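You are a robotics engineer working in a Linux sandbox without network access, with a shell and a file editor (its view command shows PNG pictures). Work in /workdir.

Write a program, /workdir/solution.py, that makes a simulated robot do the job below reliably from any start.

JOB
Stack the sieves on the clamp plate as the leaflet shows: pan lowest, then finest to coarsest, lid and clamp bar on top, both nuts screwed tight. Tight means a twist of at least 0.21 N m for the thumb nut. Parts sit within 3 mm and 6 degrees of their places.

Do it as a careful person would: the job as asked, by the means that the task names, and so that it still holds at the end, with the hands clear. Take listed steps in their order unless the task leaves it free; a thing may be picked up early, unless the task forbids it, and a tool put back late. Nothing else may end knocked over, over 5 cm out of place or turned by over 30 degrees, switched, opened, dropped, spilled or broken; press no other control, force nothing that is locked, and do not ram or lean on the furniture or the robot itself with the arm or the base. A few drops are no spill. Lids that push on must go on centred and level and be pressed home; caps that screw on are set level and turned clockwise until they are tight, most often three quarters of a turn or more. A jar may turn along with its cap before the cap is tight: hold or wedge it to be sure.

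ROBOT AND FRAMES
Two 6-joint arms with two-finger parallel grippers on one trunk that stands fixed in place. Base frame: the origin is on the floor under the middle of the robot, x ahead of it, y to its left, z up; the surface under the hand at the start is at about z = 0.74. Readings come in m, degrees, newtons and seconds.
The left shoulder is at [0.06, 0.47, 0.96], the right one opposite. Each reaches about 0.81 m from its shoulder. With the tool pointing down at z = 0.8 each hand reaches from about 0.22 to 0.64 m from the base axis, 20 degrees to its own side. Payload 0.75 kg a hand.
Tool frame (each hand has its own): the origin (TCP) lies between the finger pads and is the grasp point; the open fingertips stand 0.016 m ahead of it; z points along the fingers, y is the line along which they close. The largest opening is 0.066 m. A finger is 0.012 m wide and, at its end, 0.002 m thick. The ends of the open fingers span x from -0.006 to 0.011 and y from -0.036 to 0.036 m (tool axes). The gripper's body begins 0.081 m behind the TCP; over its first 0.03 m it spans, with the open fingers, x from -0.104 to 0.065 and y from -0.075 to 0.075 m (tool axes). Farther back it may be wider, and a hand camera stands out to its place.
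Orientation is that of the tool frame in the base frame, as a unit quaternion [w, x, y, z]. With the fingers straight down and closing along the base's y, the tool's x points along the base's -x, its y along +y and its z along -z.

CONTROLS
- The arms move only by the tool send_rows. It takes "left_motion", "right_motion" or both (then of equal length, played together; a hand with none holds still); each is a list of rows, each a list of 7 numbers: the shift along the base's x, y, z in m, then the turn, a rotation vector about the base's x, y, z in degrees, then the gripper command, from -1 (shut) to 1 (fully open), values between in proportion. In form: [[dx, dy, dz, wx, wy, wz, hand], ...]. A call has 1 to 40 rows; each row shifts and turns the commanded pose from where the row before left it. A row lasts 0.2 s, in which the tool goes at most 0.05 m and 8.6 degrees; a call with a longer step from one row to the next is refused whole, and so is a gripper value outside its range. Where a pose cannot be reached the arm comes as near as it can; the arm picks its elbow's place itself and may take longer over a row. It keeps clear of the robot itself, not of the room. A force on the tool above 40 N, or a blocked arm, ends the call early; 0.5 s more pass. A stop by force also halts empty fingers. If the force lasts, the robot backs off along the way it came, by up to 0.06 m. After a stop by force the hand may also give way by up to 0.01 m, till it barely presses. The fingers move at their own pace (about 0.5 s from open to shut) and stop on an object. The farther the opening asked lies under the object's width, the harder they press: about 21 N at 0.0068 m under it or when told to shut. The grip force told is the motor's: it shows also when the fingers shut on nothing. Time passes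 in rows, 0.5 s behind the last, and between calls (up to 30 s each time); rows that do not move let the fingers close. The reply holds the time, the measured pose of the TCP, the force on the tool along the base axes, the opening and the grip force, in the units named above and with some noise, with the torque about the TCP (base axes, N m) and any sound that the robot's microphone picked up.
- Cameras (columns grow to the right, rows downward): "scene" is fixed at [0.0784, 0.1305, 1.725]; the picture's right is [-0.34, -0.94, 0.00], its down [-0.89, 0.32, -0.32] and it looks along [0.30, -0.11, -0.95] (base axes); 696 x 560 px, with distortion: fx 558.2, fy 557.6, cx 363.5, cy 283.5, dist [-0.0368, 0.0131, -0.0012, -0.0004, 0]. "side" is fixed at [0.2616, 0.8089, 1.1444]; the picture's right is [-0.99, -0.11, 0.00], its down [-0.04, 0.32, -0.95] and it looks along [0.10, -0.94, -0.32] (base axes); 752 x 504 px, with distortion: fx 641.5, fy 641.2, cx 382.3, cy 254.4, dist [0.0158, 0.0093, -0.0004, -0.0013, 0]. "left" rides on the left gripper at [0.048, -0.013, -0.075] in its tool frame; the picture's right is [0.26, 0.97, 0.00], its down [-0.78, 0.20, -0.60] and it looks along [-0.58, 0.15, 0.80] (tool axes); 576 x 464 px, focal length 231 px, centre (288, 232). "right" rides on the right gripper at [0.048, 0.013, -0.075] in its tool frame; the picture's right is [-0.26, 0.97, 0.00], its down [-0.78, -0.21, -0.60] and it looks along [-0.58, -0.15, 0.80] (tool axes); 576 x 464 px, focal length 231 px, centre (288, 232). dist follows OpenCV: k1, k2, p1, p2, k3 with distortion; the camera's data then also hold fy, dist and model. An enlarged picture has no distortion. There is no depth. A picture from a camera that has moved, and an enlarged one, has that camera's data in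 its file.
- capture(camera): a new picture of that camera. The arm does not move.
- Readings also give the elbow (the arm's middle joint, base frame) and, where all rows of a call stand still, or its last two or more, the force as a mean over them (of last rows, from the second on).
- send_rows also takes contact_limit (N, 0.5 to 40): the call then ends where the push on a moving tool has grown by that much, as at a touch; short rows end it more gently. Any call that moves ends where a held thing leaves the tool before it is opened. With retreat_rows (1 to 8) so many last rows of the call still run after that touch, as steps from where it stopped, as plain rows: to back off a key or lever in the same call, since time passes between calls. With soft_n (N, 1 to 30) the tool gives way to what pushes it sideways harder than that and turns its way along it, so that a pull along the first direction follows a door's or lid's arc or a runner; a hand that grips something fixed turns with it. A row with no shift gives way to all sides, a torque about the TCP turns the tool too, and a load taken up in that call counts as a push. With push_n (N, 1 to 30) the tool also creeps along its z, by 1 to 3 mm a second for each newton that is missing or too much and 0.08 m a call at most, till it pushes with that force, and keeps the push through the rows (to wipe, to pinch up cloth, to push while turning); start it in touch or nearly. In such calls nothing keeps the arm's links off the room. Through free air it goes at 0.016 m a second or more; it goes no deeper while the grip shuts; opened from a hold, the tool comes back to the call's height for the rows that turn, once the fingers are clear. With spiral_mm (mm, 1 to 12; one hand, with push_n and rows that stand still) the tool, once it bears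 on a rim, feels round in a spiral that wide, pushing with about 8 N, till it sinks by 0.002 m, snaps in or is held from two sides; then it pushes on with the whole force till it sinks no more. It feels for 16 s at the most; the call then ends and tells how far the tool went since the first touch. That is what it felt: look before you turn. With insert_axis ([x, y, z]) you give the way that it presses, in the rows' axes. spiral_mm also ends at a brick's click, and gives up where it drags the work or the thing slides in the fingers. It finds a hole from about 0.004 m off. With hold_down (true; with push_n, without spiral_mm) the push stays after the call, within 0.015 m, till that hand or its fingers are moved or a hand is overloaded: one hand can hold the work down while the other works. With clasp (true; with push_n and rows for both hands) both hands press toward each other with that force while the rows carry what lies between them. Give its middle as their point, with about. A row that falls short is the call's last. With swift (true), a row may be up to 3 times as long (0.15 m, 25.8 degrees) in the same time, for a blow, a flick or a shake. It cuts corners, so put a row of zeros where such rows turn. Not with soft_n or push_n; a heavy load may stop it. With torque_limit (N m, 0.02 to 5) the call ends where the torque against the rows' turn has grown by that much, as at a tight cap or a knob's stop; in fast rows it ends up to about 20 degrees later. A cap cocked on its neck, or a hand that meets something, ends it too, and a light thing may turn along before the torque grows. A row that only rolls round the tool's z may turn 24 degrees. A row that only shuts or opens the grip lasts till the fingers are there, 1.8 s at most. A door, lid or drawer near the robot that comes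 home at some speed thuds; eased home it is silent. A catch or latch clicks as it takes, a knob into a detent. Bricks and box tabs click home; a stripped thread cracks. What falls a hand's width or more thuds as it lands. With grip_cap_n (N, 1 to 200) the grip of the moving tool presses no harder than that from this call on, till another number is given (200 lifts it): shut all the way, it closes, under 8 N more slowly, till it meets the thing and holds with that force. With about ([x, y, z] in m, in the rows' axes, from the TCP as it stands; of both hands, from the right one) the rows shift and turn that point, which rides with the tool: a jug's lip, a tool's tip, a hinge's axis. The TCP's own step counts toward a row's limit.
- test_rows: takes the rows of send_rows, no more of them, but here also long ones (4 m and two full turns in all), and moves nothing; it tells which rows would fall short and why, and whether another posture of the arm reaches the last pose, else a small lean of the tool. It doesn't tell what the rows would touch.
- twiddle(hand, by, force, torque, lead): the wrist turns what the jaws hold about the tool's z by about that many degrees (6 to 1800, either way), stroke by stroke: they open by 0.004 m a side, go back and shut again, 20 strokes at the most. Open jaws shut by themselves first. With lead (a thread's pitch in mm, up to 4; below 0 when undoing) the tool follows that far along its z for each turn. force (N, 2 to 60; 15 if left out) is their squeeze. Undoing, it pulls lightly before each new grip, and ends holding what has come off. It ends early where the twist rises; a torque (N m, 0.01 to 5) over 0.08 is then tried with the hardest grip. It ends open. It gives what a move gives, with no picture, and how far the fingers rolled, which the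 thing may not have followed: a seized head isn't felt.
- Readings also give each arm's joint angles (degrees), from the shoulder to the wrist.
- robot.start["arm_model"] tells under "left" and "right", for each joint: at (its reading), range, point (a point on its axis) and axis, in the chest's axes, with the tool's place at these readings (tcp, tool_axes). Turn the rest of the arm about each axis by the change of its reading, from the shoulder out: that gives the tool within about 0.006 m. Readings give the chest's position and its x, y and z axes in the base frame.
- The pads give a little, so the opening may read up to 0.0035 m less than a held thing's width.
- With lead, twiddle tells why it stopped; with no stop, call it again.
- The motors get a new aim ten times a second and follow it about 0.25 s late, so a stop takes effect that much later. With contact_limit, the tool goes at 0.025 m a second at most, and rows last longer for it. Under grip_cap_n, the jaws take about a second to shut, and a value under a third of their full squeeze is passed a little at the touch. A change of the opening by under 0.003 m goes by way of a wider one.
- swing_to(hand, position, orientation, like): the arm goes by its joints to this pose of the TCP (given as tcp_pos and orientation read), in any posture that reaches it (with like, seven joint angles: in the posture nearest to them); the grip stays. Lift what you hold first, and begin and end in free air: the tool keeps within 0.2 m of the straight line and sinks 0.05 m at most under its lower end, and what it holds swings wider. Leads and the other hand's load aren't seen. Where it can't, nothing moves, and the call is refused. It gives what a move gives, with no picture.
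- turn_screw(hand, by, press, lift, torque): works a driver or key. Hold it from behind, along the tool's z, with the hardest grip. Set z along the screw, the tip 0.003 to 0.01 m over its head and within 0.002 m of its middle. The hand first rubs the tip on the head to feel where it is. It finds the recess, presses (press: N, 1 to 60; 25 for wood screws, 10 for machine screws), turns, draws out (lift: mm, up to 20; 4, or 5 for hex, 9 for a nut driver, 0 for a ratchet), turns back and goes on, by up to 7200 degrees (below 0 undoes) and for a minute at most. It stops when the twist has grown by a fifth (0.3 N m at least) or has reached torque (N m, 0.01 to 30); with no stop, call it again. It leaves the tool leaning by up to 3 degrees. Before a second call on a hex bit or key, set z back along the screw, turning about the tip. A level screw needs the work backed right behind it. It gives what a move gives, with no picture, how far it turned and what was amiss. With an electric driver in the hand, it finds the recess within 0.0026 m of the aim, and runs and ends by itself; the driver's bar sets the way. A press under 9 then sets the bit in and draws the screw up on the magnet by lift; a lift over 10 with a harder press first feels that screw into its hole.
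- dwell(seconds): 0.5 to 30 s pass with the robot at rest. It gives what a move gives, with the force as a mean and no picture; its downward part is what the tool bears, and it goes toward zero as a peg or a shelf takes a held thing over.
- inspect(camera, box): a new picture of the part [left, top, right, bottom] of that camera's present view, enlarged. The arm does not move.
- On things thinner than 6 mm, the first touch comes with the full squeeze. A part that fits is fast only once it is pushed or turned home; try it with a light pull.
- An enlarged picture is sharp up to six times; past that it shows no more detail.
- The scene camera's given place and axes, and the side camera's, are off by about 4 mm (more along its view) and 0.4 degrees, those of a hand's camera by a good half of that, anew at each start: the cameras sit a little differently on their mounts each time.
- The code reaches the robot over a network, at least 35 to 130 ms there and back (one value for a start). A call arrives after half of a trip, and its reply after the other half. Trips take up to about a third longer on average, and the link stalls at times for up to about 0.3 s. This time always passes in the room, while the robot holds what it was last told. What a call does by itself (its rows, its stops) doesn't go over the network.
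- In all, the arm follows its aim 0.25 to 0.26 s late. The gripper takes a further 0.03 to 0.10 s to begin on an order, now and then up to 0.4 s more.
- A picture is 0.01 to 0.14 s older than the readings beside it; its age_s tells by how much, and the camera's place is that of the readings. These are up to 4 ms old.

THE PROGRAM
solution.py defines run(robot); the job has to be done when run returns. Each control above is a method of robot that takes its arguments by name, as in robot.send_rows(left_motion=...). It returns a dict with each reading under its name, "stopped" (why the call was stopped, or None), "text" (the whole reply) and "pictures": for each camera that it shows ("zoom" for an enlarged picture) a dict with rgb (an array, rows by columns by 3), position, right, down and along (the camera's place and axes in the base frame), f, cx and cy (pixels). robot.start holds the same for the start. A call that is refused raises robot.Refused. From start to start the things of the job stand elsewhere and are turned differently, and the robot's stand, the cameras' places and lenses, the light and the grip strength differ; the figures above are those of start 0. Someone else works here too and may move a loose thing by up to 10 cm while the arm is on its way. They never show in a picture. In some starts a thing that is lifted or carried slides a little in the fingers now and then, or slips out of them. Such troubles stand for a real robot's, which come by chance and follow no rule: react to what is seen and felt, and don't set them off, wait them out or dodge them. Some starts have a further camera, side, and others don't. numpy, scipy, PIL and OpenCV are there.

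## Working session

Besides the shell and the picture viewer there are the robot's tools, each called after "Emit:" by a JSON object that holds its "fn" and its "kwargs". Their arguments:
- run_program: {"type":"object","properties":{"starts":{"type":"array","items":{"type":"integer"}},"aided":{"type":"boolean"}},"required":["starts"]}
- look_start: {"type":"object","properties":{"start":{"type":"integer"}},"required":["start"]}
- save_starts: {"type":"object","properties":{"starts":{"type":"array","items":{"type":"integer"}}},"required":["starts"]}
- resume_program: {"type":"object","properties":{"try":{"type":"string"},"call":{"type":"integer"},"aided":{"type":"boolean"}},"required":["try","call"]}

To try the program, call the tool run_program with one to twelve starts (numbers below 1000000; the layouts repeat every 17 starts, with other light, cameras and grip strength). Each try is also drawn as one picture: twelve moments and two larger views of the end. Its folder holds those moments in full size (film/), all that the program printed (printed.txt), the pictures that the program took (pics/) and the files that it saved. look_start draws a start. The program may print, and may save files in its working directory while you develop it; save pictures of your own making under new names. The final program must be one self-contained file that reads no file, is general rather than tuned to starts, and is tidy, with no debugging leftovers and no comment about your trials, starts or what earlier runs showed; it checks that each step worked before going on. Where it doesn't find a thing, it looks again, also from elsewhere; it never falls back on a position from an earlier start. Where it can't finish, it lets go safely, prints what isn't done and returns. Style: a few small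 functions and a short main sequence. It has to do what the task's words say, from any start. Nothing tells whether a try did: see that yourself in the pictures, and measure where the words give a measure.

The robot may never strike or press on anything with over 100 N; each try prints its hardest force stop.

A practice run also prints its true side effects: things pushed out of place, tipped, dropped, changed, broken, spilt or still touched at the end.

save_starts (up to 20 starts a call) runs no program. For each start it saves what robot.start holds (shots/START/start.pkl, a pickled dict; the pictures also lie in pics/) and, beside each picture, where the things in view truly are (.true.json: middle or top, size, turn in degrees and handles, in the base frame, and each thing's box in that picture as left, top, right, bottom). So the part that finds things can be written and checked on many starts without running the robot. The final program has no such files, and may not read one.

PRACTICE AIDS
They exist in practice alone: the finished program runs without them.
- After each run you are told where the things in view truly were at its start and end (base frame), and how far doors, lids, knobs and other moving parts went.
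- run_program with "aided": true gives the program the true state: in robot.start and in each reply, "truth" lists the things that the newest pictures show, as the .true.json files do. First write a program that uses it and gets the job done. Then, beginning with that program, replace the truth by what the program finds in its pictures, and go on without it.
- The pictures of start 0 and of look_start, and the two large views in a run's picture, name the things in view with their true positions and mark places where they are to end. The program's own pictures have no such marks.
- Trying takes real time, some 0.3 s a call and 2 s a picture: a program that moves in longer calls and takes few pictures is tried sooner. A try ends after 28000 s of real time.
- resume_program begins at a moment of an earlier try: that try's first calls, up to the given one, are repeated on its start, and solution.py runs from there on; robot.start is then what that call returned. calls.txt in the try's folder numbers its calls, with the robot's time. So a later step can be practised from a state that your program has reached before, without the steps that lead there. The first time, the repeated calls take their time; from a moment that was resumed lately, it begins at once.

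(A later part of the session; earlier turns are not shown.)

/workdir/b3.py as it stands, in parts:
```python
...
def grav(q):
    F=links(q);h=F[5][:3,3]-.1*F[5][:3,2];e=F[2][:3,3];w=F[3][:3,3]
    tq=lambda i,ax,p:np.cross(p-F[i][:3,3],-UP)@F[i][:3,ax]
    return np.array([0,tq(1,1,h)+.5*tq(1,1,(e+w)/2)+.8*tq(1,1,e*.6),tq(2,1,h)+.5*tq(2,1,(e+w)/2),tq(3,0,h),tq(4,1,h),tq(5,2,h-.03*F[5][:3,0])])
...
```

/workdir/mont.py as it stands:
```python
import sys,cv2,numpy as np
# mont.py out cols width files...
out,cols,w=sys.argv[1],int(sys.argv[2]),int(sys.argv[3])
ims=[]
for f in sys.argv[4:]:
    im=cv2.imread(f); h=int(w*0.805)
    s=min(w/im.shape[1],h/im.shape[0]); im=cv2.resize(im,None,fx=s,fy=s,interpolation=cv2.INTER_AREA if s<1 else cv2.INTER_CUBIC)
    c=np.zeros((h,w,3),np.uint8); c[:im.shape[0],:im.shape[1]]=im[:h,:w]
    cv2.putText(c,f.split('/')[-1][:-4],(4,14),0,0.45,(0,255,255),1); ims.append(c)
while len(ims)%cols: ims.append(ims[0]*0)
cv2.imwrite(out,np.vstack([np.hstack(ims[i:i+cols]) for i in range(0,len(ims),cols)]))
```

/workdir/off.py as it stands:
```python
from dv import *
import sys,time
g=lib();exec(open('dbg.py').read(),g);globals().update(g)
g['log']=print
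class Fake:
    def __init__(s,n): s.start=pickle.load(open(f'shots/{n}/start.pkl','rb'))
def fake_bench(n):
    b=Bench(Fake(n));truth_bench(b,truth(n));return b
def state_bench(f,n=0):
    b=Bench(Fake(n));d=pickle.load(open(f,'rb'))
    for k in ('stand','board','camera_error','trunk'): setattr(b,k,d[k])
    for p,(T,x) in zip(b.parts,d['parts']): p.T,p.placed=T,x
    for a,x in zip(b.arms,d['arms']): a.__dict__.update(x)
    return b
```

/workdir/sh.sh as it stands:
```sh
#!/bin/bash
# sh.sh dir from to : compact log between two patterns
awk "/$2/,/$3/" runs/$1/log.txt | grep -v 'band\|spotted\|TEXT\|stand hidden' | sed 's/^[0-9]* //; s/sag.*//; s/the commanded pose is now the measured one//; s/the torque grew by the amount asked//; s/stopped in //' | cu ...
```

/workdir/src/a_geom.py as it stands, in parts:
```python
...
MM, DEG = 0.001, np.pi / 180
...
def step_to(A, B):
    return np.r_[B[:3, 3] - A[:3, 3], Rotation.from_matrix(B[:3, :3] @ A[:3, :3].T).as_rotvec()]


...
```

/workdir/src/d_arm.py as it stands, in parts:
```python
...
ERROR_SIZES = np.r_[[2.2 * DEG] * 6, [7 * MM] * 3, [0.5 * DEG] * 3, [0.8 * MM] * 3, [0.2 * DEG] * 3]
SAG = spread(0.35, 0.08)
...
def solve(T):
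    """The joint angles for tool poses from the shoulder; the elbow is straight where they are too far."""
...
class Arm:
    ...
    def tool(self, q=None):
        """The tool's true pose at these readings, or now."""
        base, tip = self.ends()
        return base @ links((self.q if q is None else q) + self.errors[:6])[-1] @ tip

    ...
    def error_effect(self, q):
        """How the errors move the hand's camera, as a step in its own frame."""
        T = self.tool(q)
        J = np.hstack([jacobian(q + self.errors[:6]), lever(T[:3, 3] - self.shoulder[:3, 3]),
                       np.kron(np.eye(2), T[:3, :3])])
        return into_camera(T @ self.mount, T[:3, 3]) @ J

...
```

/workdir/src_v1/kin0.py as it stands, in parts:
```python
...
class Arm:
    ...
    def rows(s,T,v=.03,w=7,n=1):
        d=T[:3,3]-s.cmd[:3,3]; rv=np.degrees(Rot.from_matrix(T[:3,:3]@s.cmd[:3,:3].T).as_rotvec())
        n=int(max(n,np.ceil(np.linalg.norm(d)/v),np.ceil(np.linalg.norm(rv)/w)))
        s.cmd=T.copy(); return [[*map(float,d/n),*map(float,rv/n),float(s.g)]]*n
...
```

```bash
cd /workdir && ./sh.sh 037_start23 'finding' "on the fine sieve" 90 | grep -v ' 0\.[0-4][0-9] \[' | cut -c1-210; python3 mont.py v/m1.jpg 2 800 runs/037_start23/d0{28,36,84,91}.jpg
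```

```text
##### state0.pkl finding the kit t= None 17:52:40
d001 0.73 [3.3 -1.5 -4.2 -0.2 0.1 -0.1];stand moved 1.1102230246251565e-13
d002 0.74 [3.0 -0.7 -1.0 0.1 0.5 0.0] ERR coarse [-2.3 -7.4 -1.0] tilt 0.5/0
d003 0.74 [2.3 -3.2 2.0 -13.3 0.4 0.0] ERR medium [0.0 -5.9 -4.7] tilt 13.3/13
d004 0.75 [-0.7 3.3 1.5 -1.4 5.4 -1.3] ERR medium [-0.1 -6.0 -4.4] tilt 13.3/13
d005 0.69 [2.7 3.5 1.0 9.1 -0.1 -0.0] ERR finest [-1.3 -9.1 -4.2] tilt 9.1/9
d006 0.69 [2.5 -3.5 0.7 -3.9 -0.1 -0.0] ERR finest [-1.6 -8.9 -3.6] tilt 9.1/9
d007 0.72 [2.2 -0.6 -1.4 -0.1 -0.3 0.0] ERR fine s [-2.1 -7.2 -1.4] tilt 0.4/0
d008 0.72 [2.3 1.4 -0.9 -0.5 0.6 -0.0] ERR coarse [-1.8 -7.4 -0.9] tilt 0.8/0
d011 0.78 [-0.1 1.0 -1.0 -0.1 0.3 -0.0] ERR sieve  [-1.5 -7.3 -1.0] tilt 0.3/0
d012 0.64 [-0.0 3.2 -0.1 -0.1 -0.3 0.0] ERR sieve  [-1.9 -6.8 -0.1] tilt 0.3/0
d013 0.82 [0.3 0.9 -0.7 -0.4 -1.2 -0.3] ERR clamp  [-2.3 -6.9 -0.7] tilt 1.2/0
d014 0.73 [0.8 0.3 -0.1 -0.1 0.3 -0.0] ERR thumb  [-3.0 -6.9 0.4] tilt 0.3/0
d015 0.73 [1.1 0.2 0.5 0.0 0.7 0.0] ERR thumb  [-1.9 -7.8 -3.4] tilt 0.7/0
d016 0.70 [-2.4 -2.3 -0.0 -8.8 12.4 0.1] ERR thumb  [-1.8 -7.6 -3.2] tilt 0.9/0
d017 0.52 [-4.5 -3.8 -1.6 -14.6 19.9 0.2] ERR thumb  [-1.2 -7.1 -2.9] tilt 7.3/0
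d019 sight 0.62 [2.0 -11.5 16.6 -3.6 3.3 2.4] ;mount 0.92 [-0.7 -0.4 1.7 0.0 0.0 -0.0]
d020 sight 0.75 [-11.5 1.1 -7.5 -0.8 1.4 -2.6] ;mount 0.98 [-0.7 -0.4 1.9 0.0 0.0 -0.0]
d021 sight 0.74 [-2.0 -0.3 -0.8 -0.3 0.0 0.2] ;mount 0.92 [-0.7 -0.4 1.6 0.0 0.0 -0.0]
d022 sight 0.69 [-1.4 2.4 -0.7 0.1 0.0 0.2] ;mount 0.96 [-0.6 -0.4 1.6 0.0 0.0 -0.0]
d023 sight 0.78 [-0.4 0.1 -0.6 -0.1 -0.0 -0.0] ;mount 0.98 [-0.7 -0.5 1.8 0.0 0.0 -0.0]
d024 sight 0.79 [-1.0 1.1 -2.0 -0.1 -0.0 0.0] ;mount 0.88 [-0.7 -0.4 1.6 0.0 0.0 -0.0]
d025 sight 0.73 [-0.2 -0.3 -0.4 -0.0 -0.1 0.1] ;mount 0.98 [-0.7 -0.4 1.8 0.0 0.0 -0.0]
d026 sight 0.79 [-5.4 -10.9 23.6 2.6 0.5 -2.1] ;mount 0.94 [0.8 0.6 -1.7 -0.0 -0.0 0.0]
d027 sight 0.65 [-13.6 7.5 -17.2 -1.2 2.7 3.4] ;mount 0.98 [0.8 0.6 -1.6 -0.0 -0.0 0.0]
d028 sight 0.75 [0.7 -2.0 -2.9 0.4 -0.1 -0.0] ;mount 0.93 [0.8 0.6 -1.7 -0.0 -0.0 0.0]
d029 sight 0.79 [1.9 1.1 -0.9 0.3 0.4 0.2] ;mount 0.92 [0.8 0.6 -1.8 -0.0 -0.0 0.0]
d030 sight 0.78 [-1.6 -3.3 -3.6 0.1 0.4 0.5] ;mount 0.97 [0.8 0.6 -1.6 -0.0 -0.0 0.0]
d031 sight 0.80 [1.1 2.5 0.6 0.3 -0.1 0.2] ;mount 0.96 [0.8 0.6 -1.7 -0.0 -0.0 0.0]
d032 sight 0.74 [0.1 -0.6 -1.3 -0.2 0.0 -0.1] ;mount 0.96 [0.8 0.6 -1.8 -0.0 -0.0 0.0]
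##### state54.pkl putting on the pan t= None 17:56:11;== pan 2.02 right 45
d033 0.72 [-0.3 -0.5 3.4 -0.1 0.3 -0.0] ERR sieve  [-2.1 -7.3 3.3] tilt 0.2/0
d034 0.72 [0.7 0.1 0.6 0.1 -0.1 0.0] ERR sieve  [-1.4 -7.3 3.8] tilt 0.1/0;at grasp [-0.3 -0.8 -0.3 0.1 0.2 -0.0];shut [-0.2 -0.6 0.0 0.3 0.3 -0.1] 0.0031 25.3
d035 0.65 [0.2 -0.6 0.7 -0.8 -0.6 -0.0] ERR sieve  [-1.5 -7.0 3.1] tilt 1.1/2
d036 0.72 [0.0 0.1 -0.1 0.2 -0.1 -0.0] ERR sieve  [-2.5 -9.9 2.3] tilt 0.7/2
d037 sight 0.76 [-0.1 2.3 -2.1 0.3 -0.2 0.1] ;above [-1.6 -0.8 9.1 -0.2 -0.7 -0.4];[-1.6 -0.8 9.1];[-1.4 -0.9 6.7];[-0.5 0.0 5.1];[-0.1 -0.2 1.8];[0.4 0.8 1.9];[0.6 0.8 2.0]
d038 0.68 [-0.3 -0.5 -2.3 1.1 0.9 0.0] ERR sieve  [-2.4 -7.0 -0.4] tilt 0.1/0;left [0.3 0.3 -0.4] 0.1
##### state85.pkl putting on the finest sieve t= None 17:57:05;== finest sieve 2.01 right 40
d039 0.71 [-2.3 -1.4 6.3 -0.1 0.0 0.0] ERR finest [-3.6 -10.5 2.0] tilt 9.0/9
d040 0.69 [-0.2 0.3 -0.1 0.1 0.3 0.1] ERR finest [-3.7 -10.3 2.0] tilt 9.1/9;at grasp [-0.6 0.1 -1.2 0.2 -0.1 -0.1];shut [-0.7 -0.1 -1.1 0.2 -0.1 -0.2] 0.002 25.4
d041 0.76 [-0.8 -1.1 1.9 -2.2 1.3 0.2] ERR finest [-3.9 -10.0 2.1] tilt 7.0/9
d042 0.73 [-0.1 -0.1 0.0 -0.4 -0.2 -0.0] ERR finest [-2.5 -6.8 1.3] tilt 0.2/1
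d043 sight 0.80 [0.5 -0.4 0.3 -0.0 -0.1 0.1] ;above [-0.5 0.5 11.1 0.1 0.4 -0.1];[-0.5 0.5 11.1];[-0.5 -0.7 8.3];[-0.7 -1.5 6.5];[0.5 0.7 7.8];[0.1 0.5 3.0];[0.7 -0.0 2.9];[0.8 0.7 2.7]
d044 0.68 [-0.9 -0.5 -2.1 0.1 -0.2 0.0] ERR finest [-2.7 -6.9 0.5] tilt 0.8/0;left [-0.1 0.2 0.5] 0.8
##### state114.pkl putting on the fine sieve t= None 17:57:50;
```

View /workdir/v/m1.jpg

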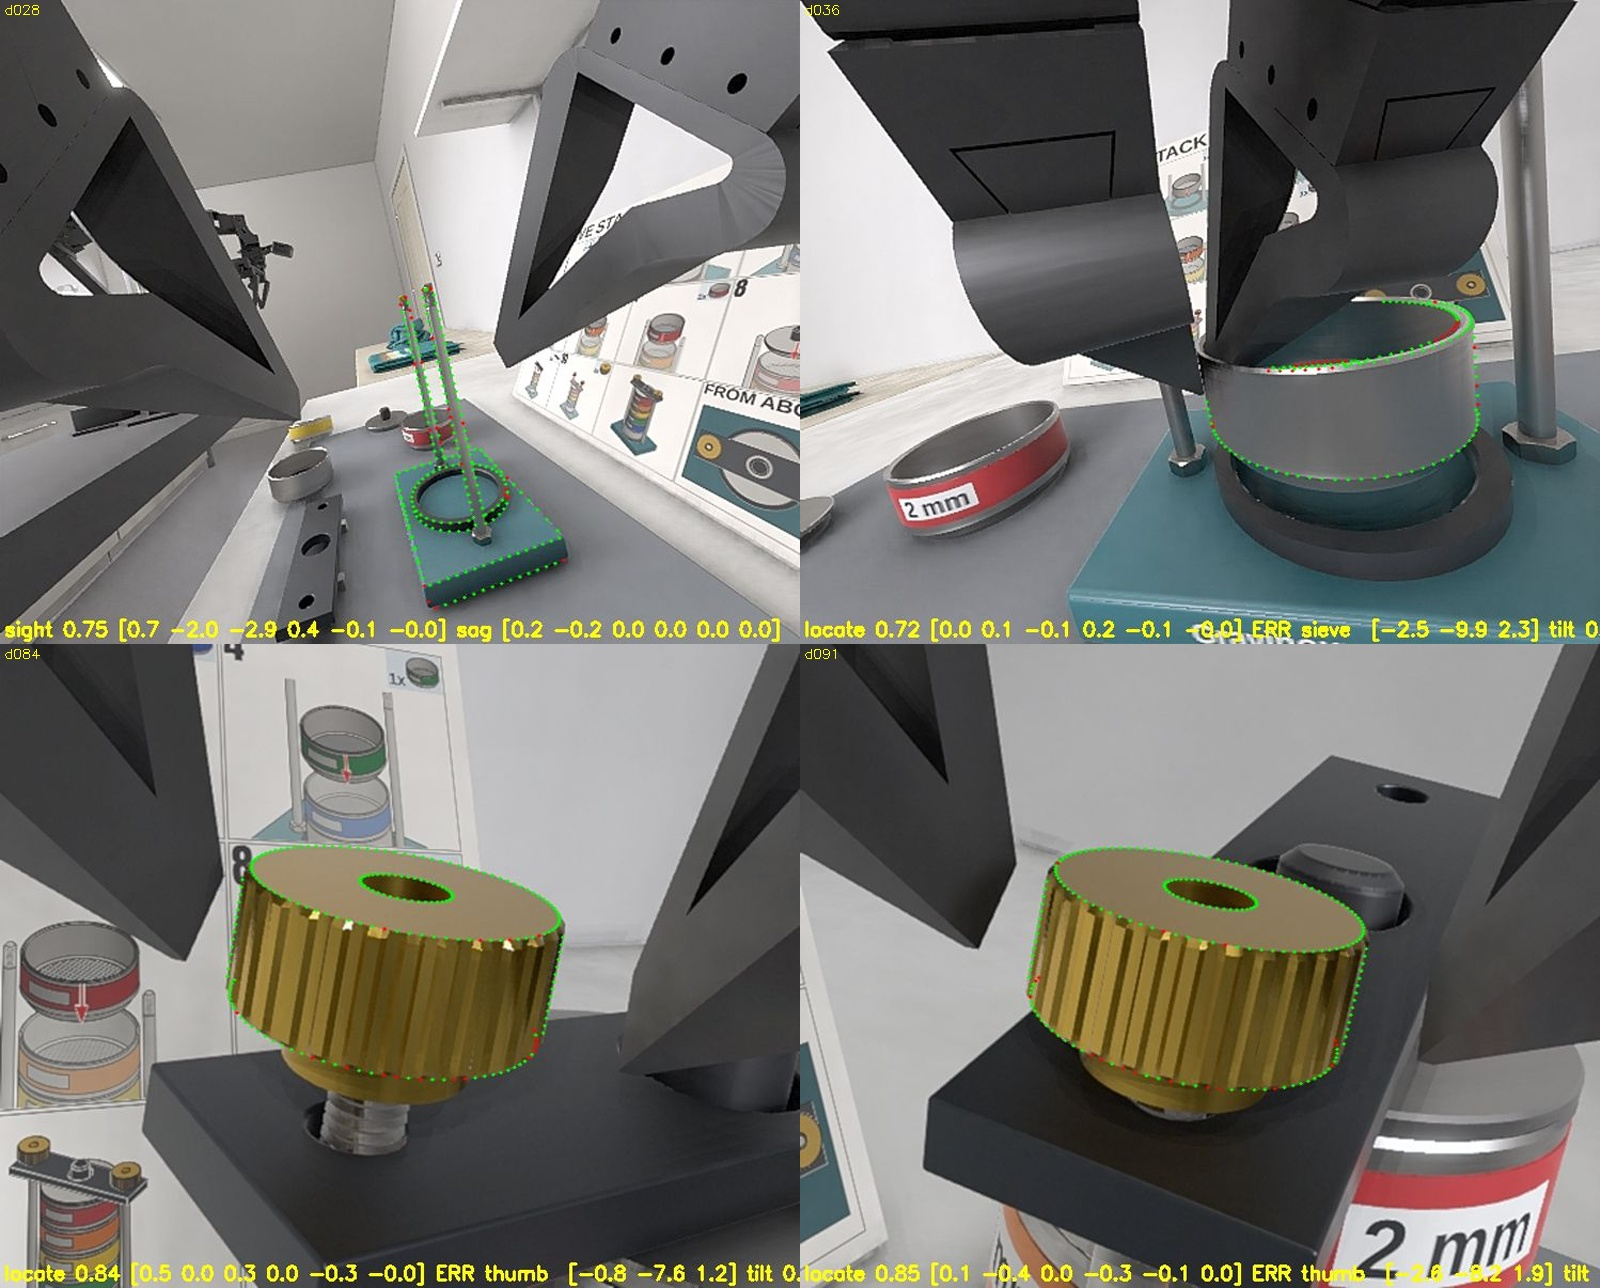

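```bash
cd /workdir && cat > b6.py <<'E'
from b3 import *
for f in ('runs/037_start23/state513.pkl','runs/037_start46/state455.pkl','runs/034_start21/state620.pkl'):
  b=state_bench(f)
  for a in b.arms:
    a.sag=np.zeros(6);rows=[];W=[];Y=[];X=[]
    for q,T,noise in a.sightings:
        J,miss=a.error_effect(q),step_to(np.eye(4),inv(T@a.tool(q)@a.mount));w=inv(noise+J[:,12:]@SAG@J[:,12:].T);L=np.linalg.cholesky(w).T
        G=grav(q);rows.append(miss@w@miss)
        X.append(L@np.c_[J,J[:,1]*G[1],J[:,2]*G[2]*2,J[:,3]*G[3]*15,J[:,4]*G[4]*15,J[:,:6]*(q-[0,.6,1,0,1,0])]);Y.append(L@miss)
    print(f[5:16],a.name,np.round(rows).astype(int));print('   ',a.errors[:6]/DEG,a.errors[6:9]/MM,a.errors[9:12]/DEG,a.errors[12:15]/MM,a.errors[15:]/DEG)
    X,Y=np.vstack(X),np.concatenate(Y)
    for n in (18,22,28):
        S=np.r_[ERROR_SIZES,[1*DEG]*10][:n];e0=np.r_[a.errors,np.zeros(10)][:n];A=X[:,:n]
        x=np.linalg.solve(A.T@A+np.diag(S**-2.),A.T@Y-e0/S**2);print('   ',n,'chi2 %.0f prior %.0f'%(((Y-A@x)**2).sum(),(((x+e0)/S)**2).sum()),x[18:]/DEG)
E
python3 b6.py
```

```text
037_start23 left [61  1  1  3  2  1  2  4]
    [ 0.81 -0.1  -0.18 -4.16 -2.83 -1.78] [-8.53  2.45  7.42] [0.31 0.29 0.05] [ 0.   -0.81 -0.02] [ 0.08  0.07 -0.01]
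    18 chi2 72 prior 11 []
    22 chi2 66 prior 11 [-0.22  0.36  0.14 -0.19]
    28 chi2 56 prior 14 [-0.58  0.22  0.27 -0.12 -0.38  0.36  0.18  0.02 -0.02 -0.19]
037_start23 right [50 40 31  8  6 21  4  6  2  2  4]
    [-1.14 -0.08 -0.06  3.53 -1.26 -0.89] [ -7.98 -11.14   7.27] [ 0.05  0.47 -0.08] [-0.41  0.67 -0.46] [-0.13 -0.19 -0.01]
    18 chi2 167 prior 14 []
    22 chi2 142 prior 17 [ 0.44 -0.52 -0.37 -0.29]
    28 chi2 61 prior 23 [ 1.32  0.4  -0.66 -0.15 -0.03 -0.03  0.95 -0.22  0.39 -0.06]
037_start46 left [63  1  0  2  0  0  0]
    [ 1.32 -0.41  0.35 -5.2  -0.55 -1.05] [ 2.92 -0.38  3.97] [0.07 0.21 0.07] [-0.29  0.85  0.43] [-0.04 -0.03 -0.01]
    18 chi2 59 prior 12 []
    22 chi2 50 prior 11 [ 0.09 -0.14  0.04 -0.78]
    28 chi2 47 prior 11 [ 0.14  0.01  0.32 -0.83  0.03  0.14  0.18  0.31  0.12 -0.02]
037_start46 right [5 2 1 2 1 1 2 3 4 2 3 0 4 1]
    [-0.1  -0.01 -0.2   0.02 -1.31  2.32] [-5.56 -6.    1.39] [0.12 0.23 0.01] [-0.71  0.38 -0.68] [0.05 0.2  0.02]
    18 chi2 32 prior 6 []
    22 chi2 29 prior 7 [-0.19  0.08 -0.01  0.05]
    28 chi2 23 prior 5 [ 0.18 -0.57  0.12  0.09  0.29 -0.16 -0.1   0.05 -0.03  0.1 ]
034_start21 left [15  4  0  1  1  1  1  2  2  2  2  1  0  0]
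    [-1.31  0.09 -0.43  3.55  1.17  2.16] [ 9.93 -2.48  2.46] [ 0.17  0.19 -0.06] [-0.23 -0.4   0.11] [-0.05 -0.09  0.02]
    18 chi2 33 prior 8 []
    22 chi2 28 prior 8 [ 0.22  0.42 -0.16 -0.22]
    28 chi2 27 prior 7 [-0.16  0.43 -0.28 -0.19 -0.01  0.19 -0.03 -0.19  0.05 -0.05]
034_start21 right [5 1 2 1 1 0 1 2 3]
    [ 0.   -0.36 -0.25 -1.14  2.36  1.66] [11.75  0.32 -1.5 ] [ 0.08  0.49 -0.  ] [ 0.18  0.68 -0.36] [ 0.15 -0.02  0.02]
    18 chi2 16 prior 8 []
    22 chi2 15 prior 7 [ 0.16 -0.13  0.04  0.11]
    28 chi2 12 prior 7 [-0.06 -0.17 -0.02  0.1   0.22  0.16 -0.02 -0.08 -0.02  0.04]
```

```bash
cd /workdir && ls && wc -l src/* dbg.py && cat build.sh lg.sh sh.sh st.sh ed.py
```

```text
a1.py
a10.py
a11.py
a12.py
a13.py
a14.py
a15.py
a2.py
a3.py
a3h.py
a4.py
a5.py
a6.py
a7.py
a8.py
a9.py
b1.py
b2.py
b3.py
b4.py
b5.py
b6.py
build.sh
bundle.py
dbg.py
dump.py
dv.py
ed.py
lg.sh
mont.py
off.py
pics
runs
s1.py
s2.py
s3.py
s4.py
s5.py
s6.py
sh.sh
shots
solution.py
src
src_v1
st.py
st.sh
start0
t1.py
t2.py
t3.py
t4.py
t5.py
t6.py
t7.py
t8.py
t9.py
v
   94 src/a_geom.py
  134 src/b_shapes.py
  180 src/c_vision.py
  207 src/d_arm.py
   58 src/e_bench.py
  139 src/f_survey.py
  121 src/g_plan.py
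  224 src/h_handle.py
   93 src/i_nuts.py
   62 src/j_main.py
   46 src/kin0.py
   74 dbg.py
 1432 total
#!/bin/bash
# build.sh [extra files]: join the sources into solution.py
cd /workdir; python3 - "$@" <<'P'
import glob,sys
fs=sorted(glob.glob('src/[a-y]_*.py'))+sys.argv[1:]
open('solution.py','w').write('\n\n'.join(open(f).read().rstrip('\n')+'\n' for f in fs))
compile(open('solution.py').read(),'solution.py','exec')
P
#!/bin/bash
# lg.sh runprefix : short story of each try
for d in runs/$1*; do echo "--- $d"; grep '#####\|TROUBLE\| left \[\|HALT\|relay\| == ' $d/log.txt | sed 's/^[0-9]* //; s/##### state/\n#/; s/.pkl//; s/putting on the //' | cut -c1-170 | tr '\n' ' ' | sed 's/ #/\n#/g'; echo; done
#!/bin/bash
# sh.sh dir from to : compact log between two patterns
awk "/$2/,/$3/" runs/$1/log.txt | grep -v 'band\|spotted\|TEXT\|stand hidden' | sed 's/^[0-9]* //; s/sag.*//; s/the commanded pose is now the measured one//; s/the torque grew by the amount asked//; s/stopped in //' | cut -c1-200 | head -${4:-200} | tr '\n' ';' | sed 's/;d\([0-9]\)/\nd\1/g; s/;#/\n#/g; s/down //g; s/locate //g'; echo
#!/bin/bash
# st.sh statefile test.py : build with an embedded state
python3 -c "
import sys
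open('/workdir/st.py','w').write('STATE=%r\n'%open('$1','rb').read())"
/workdir/build.sh dbg.py st.py $2
def sub(f,a,b):
    import glob
    if len(f)==1: f=glob.glob(f'/workdir/src/{f}_*.py')[0]
    s=open(f).read(); assert s.count(a)==1,(f,a,s.count(a)); open(f,'w').write(s.replace(a,b))
def cut(f,a,b,new):
    import glob
    if len(f)==1: f=glob.glob(f'/workdir/src/{f}_*.py')[0]
    s=open(f).read(); i=s.index(a); j=s.index(b,i) if b else len(s); open(f,'w').write(s[:i]+new+s[j:])
```

```bash
cd /workdir && cat src/a_geom.py src/b_shapes.py src/c_vision.py
```

```text
"""Stacks pan, sieves, lid and clamp bar on the clamp plate and screws both thumb nuts tight.

The scene camera finds the parts. The hand cameras fit edge models of the parts, the plate and
the fingers, which tells where the hands and what they hold truly are. Poses are 4x4 matrices.
"""
import contextlib
import itertools
from dataclasses import dataclass

import cv2
import numpy as np
from numpy.linalg import inv, norm
from scipy.optimize import linear_sum_assignment
from scipy.spatial.transform import Rotation

MM, DEG = 0.001, np.pi / 180
UP = np.array([0.0, 0.0, 1.0])


class Trouble(Exception):
    """A step didn't work."""


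def best(options):
    """The option whose first entry, its merit, is the highest."""
    return max(options, key=lambda option: option[0])


# ---------------------------------------------------------------- poses

def pose(R=np.eye(3), p=(0, 0, 0)):
    T = np.eye(4)
    T[:3, :3], T[:3, 3] = R, p
    return T


def shift(x=0.0, y=0.0, z=0.0):
    return pose(p=(x, y, z))


def turn(axis, angle):
    i, j = {"x": (1, 2), "y": (2, 0), "z": (0, 1)}[axis]
    T = np.tile(np.eye(4), np.shape(angle) + (1, 1))
    T[..., i, i] = T[..., j, j] = np.cos(angle)
    T[..., j, i], T[..., i, j] = np.sin(angle), -np.sin(angle)
    return T


def apply(T, points):
    return np.asarray(points) @ T[:3, :3].T + T[:3, 3]


def moved(T, step):
    """T shifted by step[:3] and turned about its own origin by step[3:], in the outer axes."""
    return pose(Rotation.from_rotvec(step[3:]).as_matrix() @ T[:3, :3], T[:3, 3] + step[:3])


def step_to(A, B):
    return np.r_[B[:3, 3] - A[:3, 3], Rotation.from_matrix(B[:3, :3] @ A[:3, :3].T).as_rotvec()]


def lever(arm):
    """Turns a small step of a body about one point into its step about that point plus arm."""
    J = np.eye(6)
    J[:3, 3:] = np.cross(np.eye(3), arm).T
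    return J


def spread(place, angle):
    """Covariance of a step, from standard deviations in millimetres and degrees."""
    return np.diag(np.r_[np.ones(3) * place * MM, np.ones(3) * angle * DEG] ** 2)


def tilt(T):
    return np.arccos(np.clip(T[2, 2], -1, 1))


def bearing(v):
    return np.arctan2(v[1], v[0])


def level(T, z):
    return shift(*T[:2, 3], z) @ turn("z", bearing(T[:, 0]))


def line(A, B, pace=1.0):
    """Poses, one a row, on the straight way from A to B."""
    step = step_to(A, B)
    count = int(max(norm(step[:3]) / 0.02, norm(step[3:]) / (5 * DEG)) / pace) + 1
    share = np.linspace(0, 1, count + 1)[1:, None]
    path = np.tile(A, (count, 1, 1))
    path[:, :3, :3] = Rotation.from_rotvec(share * step[3:]).as_matrix() @ A[:3, :3]
    path[:, :3, 3] += share * step[:3]
    return path
# ---------------------------------------------------------------- shapes

RIM, WALL, SIEVE_HEIGHT, SKIRT = 0.038, 0.0025, 0.032, 0.006
BOARD_HEIGHT, PLATE_HEIGHT, LID_HEIGHT, BAR_HEIGHT = 0.010, 0.018, 0.008, 0.008
ROD_Y, ROD_TOP, NUT_RADIUS, NUT_HEIGHT, PITCH = 0.054, 0.185, 0.015, 0.017, 0.00125
TABLE_TOP, BOARD_HALF = 0.74, np.array([0.145, 0.31])


@dataclass(eq=False)
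class Shape:
    """A thing's looks and bulk. Its origin is the middle of its underside; of plate and board, of their top.

    circles: (y, z, radius); sides of upright cylinders: (y, low, high, radius); lines: point
    pairs; solids: (x, y, low, high, half length or radius, half width or None).
    """
    circles: list
    sides: list
    lines: list
    solids: list
    hollow: bool = False


def rectangle(x, z, half_x, half_y):
    corners = [(x + a * half_x, b * half_y, z) for a, b in ((-1, -1), (1, -1), (1, 1), (-1, 1))]
    return [(corners[i - 1], corners[i]) for i in range(4)]


WALL_EDGES = [(0, 0.0316, 0.0378), (0, 0.0314, 0.0352), (0, 0.007, 0.0352), (0, 0.0064, 0.033)]
PAN = Shape(WALL_EDGES + [(0, SKIRT, 0.0378)], [(0, SKIRT, 0.031, RIM)], [],
            [(0, 0, SKIRT, SIEVE_HEIGHT, 0.0378, None)], hollow=True)
SIEVE = Shape(WALL_EDGES + [(0, 0.0285, RIM), (0, 0.0102, RIM)], PAN.sides, [], PAN.solids, hollow=True)
LID = Shape([(0, LID_HEIGHT, RIM), (0, 0.011, 0.009), (0, 0.026, 0.009), (0, 0.028, 0.00725)], [(0, 0.011, 0.026, 0.009)],
            [], [(0, 0, 0.005, LID_HEIGHT, RIM, None), (0, 0, LID_HEIGHT, 0.0262, 0.009, None)])
NUT = Shape([(0, NUT_HEIGHT, 0.0144), (0, NUT_HEIGHT, 0.00435), (0, 0.005, 0.0146)],
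            [(0, 0.006, 0.016, NUT_RADIUS)], [], [(0, 0, 0.005, NUT_HEIGHT, 0.0144, None)])
BAR = Shape([(y, BAR_HEIGHT, r) for y, r in ((-ROD_Y, 0.0047), (0, 0.0117), (ROD_Y, 0.0047))], [],
            rectangle(0, BAR_HEIGHT, 0.0178, 0.0678) + rectangle(0, 0, 0.0178, 0.0678),
            [(0, 0, 0, BAR_HEIGHT, 0.0178, 0.0678)])
STAND = Shape([(0, 0.007, 0.042), (0, 0, 0.042)]
              + [(y, ROD_TOP, 0.0027) for y in (-ROD_Y, ROD_Y)],
              [(y, 0.008, ROD_TOP - 0.002, 0.0038) for y in (-ROD_Y, ROD_Y)],
              rectangle(0, -0.001, 0.0496, 0.0746) + rectangle(0, 0.001 - PLATE_HEIGHT, 0.0496, 0.0746),
              [(0, 0, -PLATE_HEIGHT, -0.001, 0.0496, 0.0746), (0, 0, -0.001, 0.007, 0.042, None)]
              + [(0, y, 0, ROD_TOP, 0.0038, None) for y in (-ROD_Y, ROD_Y)])
BOARD = Shape([], [], rectangle(0, 0, *BOARD_HALF),
              [(0, 0, -0.1, 0, *BOARD_HALF), (0.3, 0, -0.1, -BOARD_HEIGHT, 0.7, 1.0)])
BAR_RESTS = Shape([], [], [], [(-0.095, y, 0, 0.009, 0.022, 0.004) for y in (-0.031, 0.031)])
BAR_HOME = shift(-0.095, 0, 0.009)
LEAFLET = Shape([], [], [], [(x + 0.1, 0, -0.1, z, 0.1, 0.33) for x, z in ((0.165, 0.05), (0.2, 0.12), (0.24, 0.26))])
TRUNK = Shape([], [], [], [(0, 0, -0.5, -0.125, 0.19, 0.7)])


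def outline(shape, eye, f, gap=5.0):
    """Points about gap pixels apart on the edges seen from eye, their tangents and edge numbers."""
    pieces = []
    for y, z, r in shape.circles:
        count = int(np.clip(2 * np.pi * r * f / norm(eye - (0, y, z)) / gap, 8, 90))
        a = np.arange(count) * 2 * np.pi / count
        pieces.append((np.c_[r * np.cos(a), y + r * np.sin(a), z + 0 * a], np.c_[-np.sin(a), np.cos(a), 0 * a]))
    lines = []
    for (y, low, high, r), side in itertools.product(shape.sides, (-1, 1)):
        toward = eye[:2] - (0, y)
        a = bearing(toward) + side * np.arccos(r / max(norm(toward), r))
        lines.append([(r * np.cos(a), y + r * np.sin(a), z) for z in (low, high)[::side]])
    for a, b in np.reshape(lines + shape.lines, (-1, 2, 3)):
        angle = norm((a - eye) / norm(a - eye) - (b - eye) / norm(b - eye))
        count = int(min(angle * f / gap, 40))
        pieces.append((a + np.outer(np.arange(count) + 0.5, b - a) / max(count, 1),
                       np.tile((b - a) / norm(b - a), (count, 1))))
    numbers = np.concatenate([np.full(len(p), i) for i, (p, _) in enumerate(pieces)])
    return np.vstack([p for p, _ in pieces]), np.vstack([t for _, t in pieces]), numbers


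def hidden(points, eye, shape, T, grow=-0.0003):
    """Which points the thing at T hides from eye."""
    start = apply(inv(T), points)
    ray = apply(inv(T), eye) - start + 1e-12
    result = np.zeros(len(points), bool)
    for x, y, low, high, a, b in shape.solids:
        p = start - (x, y, (low + high) / 2)
        half = np.array([a, b or a, (high - low) / 2]) + grow
        ends = np.sort([(-half - p) / ray, (half - p) / ray], axis=0)
        if b is None:
            rr, pr, pp = (ray[:, :2] ** 2).sum(1), (p * ray)[:, :2].sum(1), (p[:, :2] ** 2).sum(1)
            root = np.sqrt(np.maximum(pr ** 2 - rr * (pp - half[0] ** 2), 0))
            ends[:, :, 0] = ends[:, :, 1] = (-pr - root) / rr, (-pr + root) / rr
        cut = np.maximum(ends[0].max(1), 0) < np.minimum(ends[1].min(1), 1)
        if shape.hollow:
            cut &= (ends[0].max(1) > 0) | (ends[1, :, 0] < ends[1, :, 2])
        result |= cut
    return result


def distance(points, things):
    """Each point's distance from the nearest of the things, below zero inside."""
    nearest = np.full(points.shape[:-1], 1.0)
    for shape, T in things:
        local = apply(inv(T), points)
        for x, y, low, high, a, b in shape.solids:
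            p = np.abs(local - (x, y, (low + high) / 2))
            sideways = [np.hypot(p[..., 0], p[..., 1]) - a] if b is None else [p[..., 0] - a, p[..., 1] - b]
            d = np.array(sideways + [p[..., 2] - (high - low) / 2])
            nearest = np.minimum(nearest, norm(np.maximum(d, 0), axis=0) + np.minimum(d.max(0), 0))
    return nearest


def hull(shape):
    """Points on the outer edges of a thing."""
    _, _, _, high, a, b = shape.solids[0]
    if b is None:
        ring = [(a * np.cos(t), a * np.sin(t)) for t in np.arange(20) * np.pi / 10]
    else:
        ring = list(itertools.product((-a, 0, a), np.linspace(-b, b, 11)))
    return np.array([(x, y, z) for x, y in ring for z in (0, high)])


# In the tool's frame: the middle of the fingertips; in millimetres, one shut finger's two long edges,
# its corners with some room to spare, and balls (x, y, z, radius) that fill the finger and the hand.
TIPS = np.array([0.0025, 0.0, 0.015])
FINGER_EDGES = [(7.9, 2.5, 17.7), (17.2, 22.1, -27.8), (-2.3, 0.2, 16.2), (-25.5, 6.6, -48.2)]
FINGER_CORNERS = ([(9, -1, 18), (-4, -1, 18), (9, 3.5, 18), (19, 24, -28), (19, 3, -28), (-29, 5, -50)],
                  [(x, y, z) for x, z in ((18, -34), (24, -38), (26, -45), (19, -70), (-28, -50)) for y in (5, 26)])
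FINGER_BALLS = [(0, 2, 13.5, 3), (5.5, 2, 13.5, 3), (-3, 4.5, 5, 4), (6.5, 4.5, 5, 4), (-6, 8, -8, 6), (7, 8, -8, 6),
                (-9, 12, -24, 9), (8, 12, -24, 9), (-15, 16, -45, 12), (14, 16, -45, 12), (0, 18, -68, 20)]
HAND_BALLS = ([(x, y, -94, 18) for x in (-10, 16) for y in range(-63, 64, 21)]
              + [(0, 0, z, 38) for z in (-122, -148, -174, -200)] + [(-80, 0, -110, 36), (-45, 0, -125, 22)])


def both_fingers(points, width):
    one = np.array(points) * MM
    one[:, 1] += width / 2
    other = one.copy()
    other[:, 1] *= -1
    return np.array([one, other])
# ---------------------------------------------------------------- fitting shapes to pictures

class View:
    """A picture, prepared for finding edges. T is the camera's pose."""

    def __init__(self, picture):
        self.f, self.centre = picture["f"], np.array([picture["cx"], picture["cy"]]) - 0.5
        axes = np.c_[picture["right"], picture["down"], picture["along"]]
        self.T = pose(Rotation.from_matrix(axes).as_matrix(), picture["position"])
        self.rgb = np.ascontiguousarray(picture["rgb"])
        if picture.get("dist") is not None:
            (cx, cy), f = self.centre, self.f
            given, wanted = (np.array([[f, 0, cx], [0, fy, cy], [0, 0, 1]]) for fy in (picture["fy"], f))
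            self.rgb = cv2.undistort(self.rgb, given, np.array(picture["dist"], float), None, wanted)
        self.size = np.array(self.rgb.shape[1::-1])
        self.blocked = np.zeros(self.rgb.shape[:2], np.uint8)
        tone = cv2.GaussianBlur(self.rgb.astype(np.float32), (0, 0), 0.6)
        light = cv2.GaussianBlur(tone.mean(2), (0, 0), 6)[..., None] + 30
        self.slope = [cv2.Scharr(tone, -1, *d, scale=1 / 32) / light for d in ((1, 0), (0, 1))]
        self.maps = {}

    def pixels(self, points):
        """Where points given in the camera's frame show."""
        return points[..., :2] / np.maximum(points[..., 2:], 1e-3) * self.f + self.centre

    def ray(self, pixel):
        return np.r_[(pixel - self.centre) / self.f, 1]

    def box(self, point, radius):
        """The part of the picture, of the picture's own shape, that holds a ball about this point."""
        point = apply(inv(self.T), point)
        half = self.size / 2 * np.clip(2 * radius * self.f / point[2] / self.size[1], 1 / 6, 1)
        middle = np.clip(self.pixels(point), half, self.size - half)
        return np.r_[middle - half, middle + half].round().astype(int).tolist()

    def shows(self, points, margin=3):
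        px = self.pixels(points)
        inside = (points[:, 2] > 0.015) & (px > margin).all(1) & (px < self.size - 1 - margin).all(1)
        u, v = np.clip(px, 0, self.size - 1).astype(int).T
        return inside & (self.blocked[v, u] == 0)

    def strength(self, gx, gy, nx, ny):
        """Contrast across an edge with this normal, less the contrast along it."""
        across, along = norm(gx * nx + gy * ny, axis=-1), norm(gx * ny - gy * nx, axis=-1)
        return np.maximum(across - 1.2 * along, 0)

    def edge_map(self, reach):
        """For 12 directions, how good an edge lies within about reach pixels of each pixel."""
        if not self.maps:
            raw = np.array([self.strength(*self.slope, float(np.cos(a)), float(np.sin(a)))
                            for a in np.arange(12) * np.pi / 12])
            self.maps[0] = raw ** 2 / (raw ** 2 + 0.06 ** 2)
        if reach not in self.maps:
            disc = cv2.getStructuringElement(cv2.MORPH_ELLIPSE, (reach | 1, reach | 1))
            self.maps[reach] = np.array([cv2.GaussianBlur(cv2.dilate(m, disc), (0, 0), 0.6 * reach)
                                         for m in self.maps[0] * (self.blocked == 0)])
        return self.maps[reach]


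class Edges:
    """The visible edge points of some things, given in a frame whose pose in the camera is T."""

    def __init__(self, view, T, things, screens=(), margin=3, gap=5.0):
        eye, found = inv(T)[:3, 3], []
        for i, (shape, place) in enumerate(things):
            points, tangents, numbers = outline(shape, apply(inv(place), eye), view.f, gap)
            found.append(np.c_[apply(place, points), tangents @ place[:3, :3].T, numbers + 100 * i])
        found = np.vstack(found)
        found = found[view.shows(apply(T, found[:, :3]), margin)]
        for group, grow in ((things, -0.0003), (screens, 0.001)):
            for shape, place in group:
                found = found[~hidden(found[:, :3], eye, shape, place, grow)]
        self.view, self.points, self.tangents, self.numbers = view, found[:, :3], found[:, 3:6], found[:, 6].astype(int)

    def project(self, T):
        """Pixels, unit normals, and the pixels' change with a step about the camera's origin."""
        c = apply(T, self.points)
        px = self.view.pixels(c)
        along = self.view.pixels(c + 1e-4 * self.tangents @ T[:3, :3].T) - px
        normal = np.c_[along[:, 1], -along[:, 0]] / (norm(along, axis=1, keepdims=True) + 1e-12)
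        J = np.zeros((len(c), 2, 3))
        J[:, 0, 0] = J[:, 1, 1] = 1
        J[:, :, 2] = -c[:, :2] / c[:, 2:]
        J *= self.view.f / c[:, 2, None, None]
        return px, normal, np.concatenate([J, np.cross(c[:, None], J)], axis=2)

    def match(self, T, reach):
        """Each point's distance to the picture's nearest good edge, that edge's worth, and Jacobian."""
        px, normal, J = self.project(T)
        steps = np.arange(-2 * reach - 1, 2 * reach + 1.1, 0.5)
        grid = (px[:, None] + steps[:, None] * normal[:, None]).astype(np.float32)
        slopes = [cv2.remap(g, grid, None, cv2.INTER_CUBIC) for g in self.view.slope]
        s = self.view.strength(*slopes, normal[:, 0, None, None], normal[:, 1, None, None])
        left, mid, right = s[:, :-2], s[:, 1:-1], s[:, 2:]
        worth = mid ** 2 / (mid ** 2 + 0.04 ** 2) * (mid >= left) * (mid > right)
        offset = steps[1:-1] + 0.25 * np.clip((right - left) / np.maximum(2 * mid - left - right, 1e-6), -1, 1)
        nearest = np.arange(len(px)), (worth * mid ** 0.3 * np.exp(-0.5 * (offset / reach) ** 2)).argmax(1)
        return offset[nearest], worth[nearest], np.einsum("ni,nij->nj", normal, J)


@dataclass
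class Fit:
    """A fitted pose in the camera, the share of edges found, and what the picture alone says."""
    T: np.ndarray
    score: float = 0.0
    info: np.ndarray = None
    pull: np.ndarray = None
    merit: float = -np.inf


def nudged(T, step):
    return moved(T, lever(T[:3, 3]) @ step)


def rough_poses(view, T, cov, things, screens):
    """The most promising poses around T, by random search on ever sharper edge maps."""
    edges = Edges(view, T, things, screens, gap=8.0)
    if len(edges.points) < 8:
        return [T]
    px, normal, J = (a[::len(a) // 300 + 1] for a in edges.project(T))
    bins = np.round(np.arctan2(normal[:, 1], normal[:, 0]) * 12 / np.pi).astype(int) % 12
    root = np.linalg.cholesky(cov)
    J = (J @ root).reshape(-1, 6).astype(np.float32)
    gains, axes = np.linalg.eigh(J.T @ J / len(px))
    gains, rng = np.sqrt(np.maximum(gains, 1e-9)), np.random.default_rng(0)
    tries = np.vstack([np.zeros(6), 1.2 * rng.standard_normal((int(np.clip(gains[-1] * 200, 300, 4000)), 6))])
    for reach in [r for r in (8, 5, 3) if r < gains[-1]] + [2, 1, 1]:
        u, v = np.clip(px + 0.5 + (tries @ J.T).reshape(len(tries), -1, 2), 0, view.size - 1).astype(int).T
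        merit = view.edge_map(reach)[bins[:, None], v, u].mean(0) - 0.003 * (tries ** 2).sum(1)
        tries, kept = tries[np.argsort(-merit)], []
        while len(tries) and len(kept) < 12:
            kept.append(tries[0])
            tries = tries[norm((tries - tries[0]) @ axes * gains, axis=1) > max(reach, 2)]
        jitter = rng.standard_normal((len(kept), 120, 6)) * np.minimum(0.45 * reach / gains, 0.6) @ axes.T
        tries = np.vstack([kept, (np.array(kept)[:, None] + jitter).reshape(-1, 6)])
    return [T] + [nudged(T, root @ k) for k in kept[:4]]


def refine(view, T, guess, cov, things, screens):
    """Robust least squares on the edges, from T, drawn toward guess as far as cov says."""
    for reach in (2.5, 1.5, 1.0):
        edges = Edges(view, T, things, screens)
        if len(edges.points) < 8:
            return Fit(guess)
        _, curve, count = np.unique(edges.numbers, return_inverse=True, return_counts=True)
        for _ in range(3):
            offset, worth, J = edges.match(T, reach)
            weight = worth / (1 + (offset / reach) ** 2) ** 2 / (0.3 + 0.04 * count[curve])
            info, pull, away = J.T * weight @ J, J.T @ (weight * offset), lever(-guess[:3, 3]) @ step_to(guess, T)
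            step = np.linalg.solve(info + inv(cov), pull - inv(cov) @ away)
            T = nudged(T, step)
    score = np.mean(worth * np.exp(-0.5 * offset ** 2))
    return Fit(T, score, info, pull - info @ step, score - 0.003 * away @ inv(cov) @ away)


def fit(view, guess, cov, things, screens=()):
    """Fits things, rigid together, near guess. cov is that of a step about the camera's origin."""
    starts = rough_poses(view, guess, cov, things, screens)
    return max((refine(view, T, guess, cov, things, screens) for T in starts), key=lambda f: f.merit)


def into_camera(camera, point):
    """Turns a step about point, in the outer axes, into one about the camera, in its axes."""
    return np.kron(np.eye(2), camera[:3, :3].T) @ lever(camera[:3, 3] - point)


def locate(view, shape, T, doubt, screens=()):
    """Fits a thing near T, as near as doubt says in millimetres and degrees. Gives its score and pose."""
    sizes, screens = spread(*doubt), [(screen, inv(T) @ place) for screen, place in screens]
    sizes[5, 5] *= 1 if shape.lines else 1e-4
    J = into_camera(view.T, apply(T, hull(shape).mean(0))) @ np.kron(np.eye(2), T[:3, :3])
    found = fit(view, inv(view.T) @ T, J @ sizes @ J.T, [(shape, np.eye(4))], screens)
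    show(view, found.T, [(shape, np.eye(4))], screens, f"locate {found.score:.2f} {mmdeg(step_to(T, view.T @ found.T))}{versus(shape, view.T @ found.T)}")  #DBG
    return found.score, view.T @ found.T


def photograph(robot, camera, box=None):
    """What a camera shows, or that part of it enlarged."""
    reply = robot.inspect(camera=camera, box=box) if box else robot.capture(camera=camera)
    return View(reply["pictures"]["zoom" if box else camera])
```

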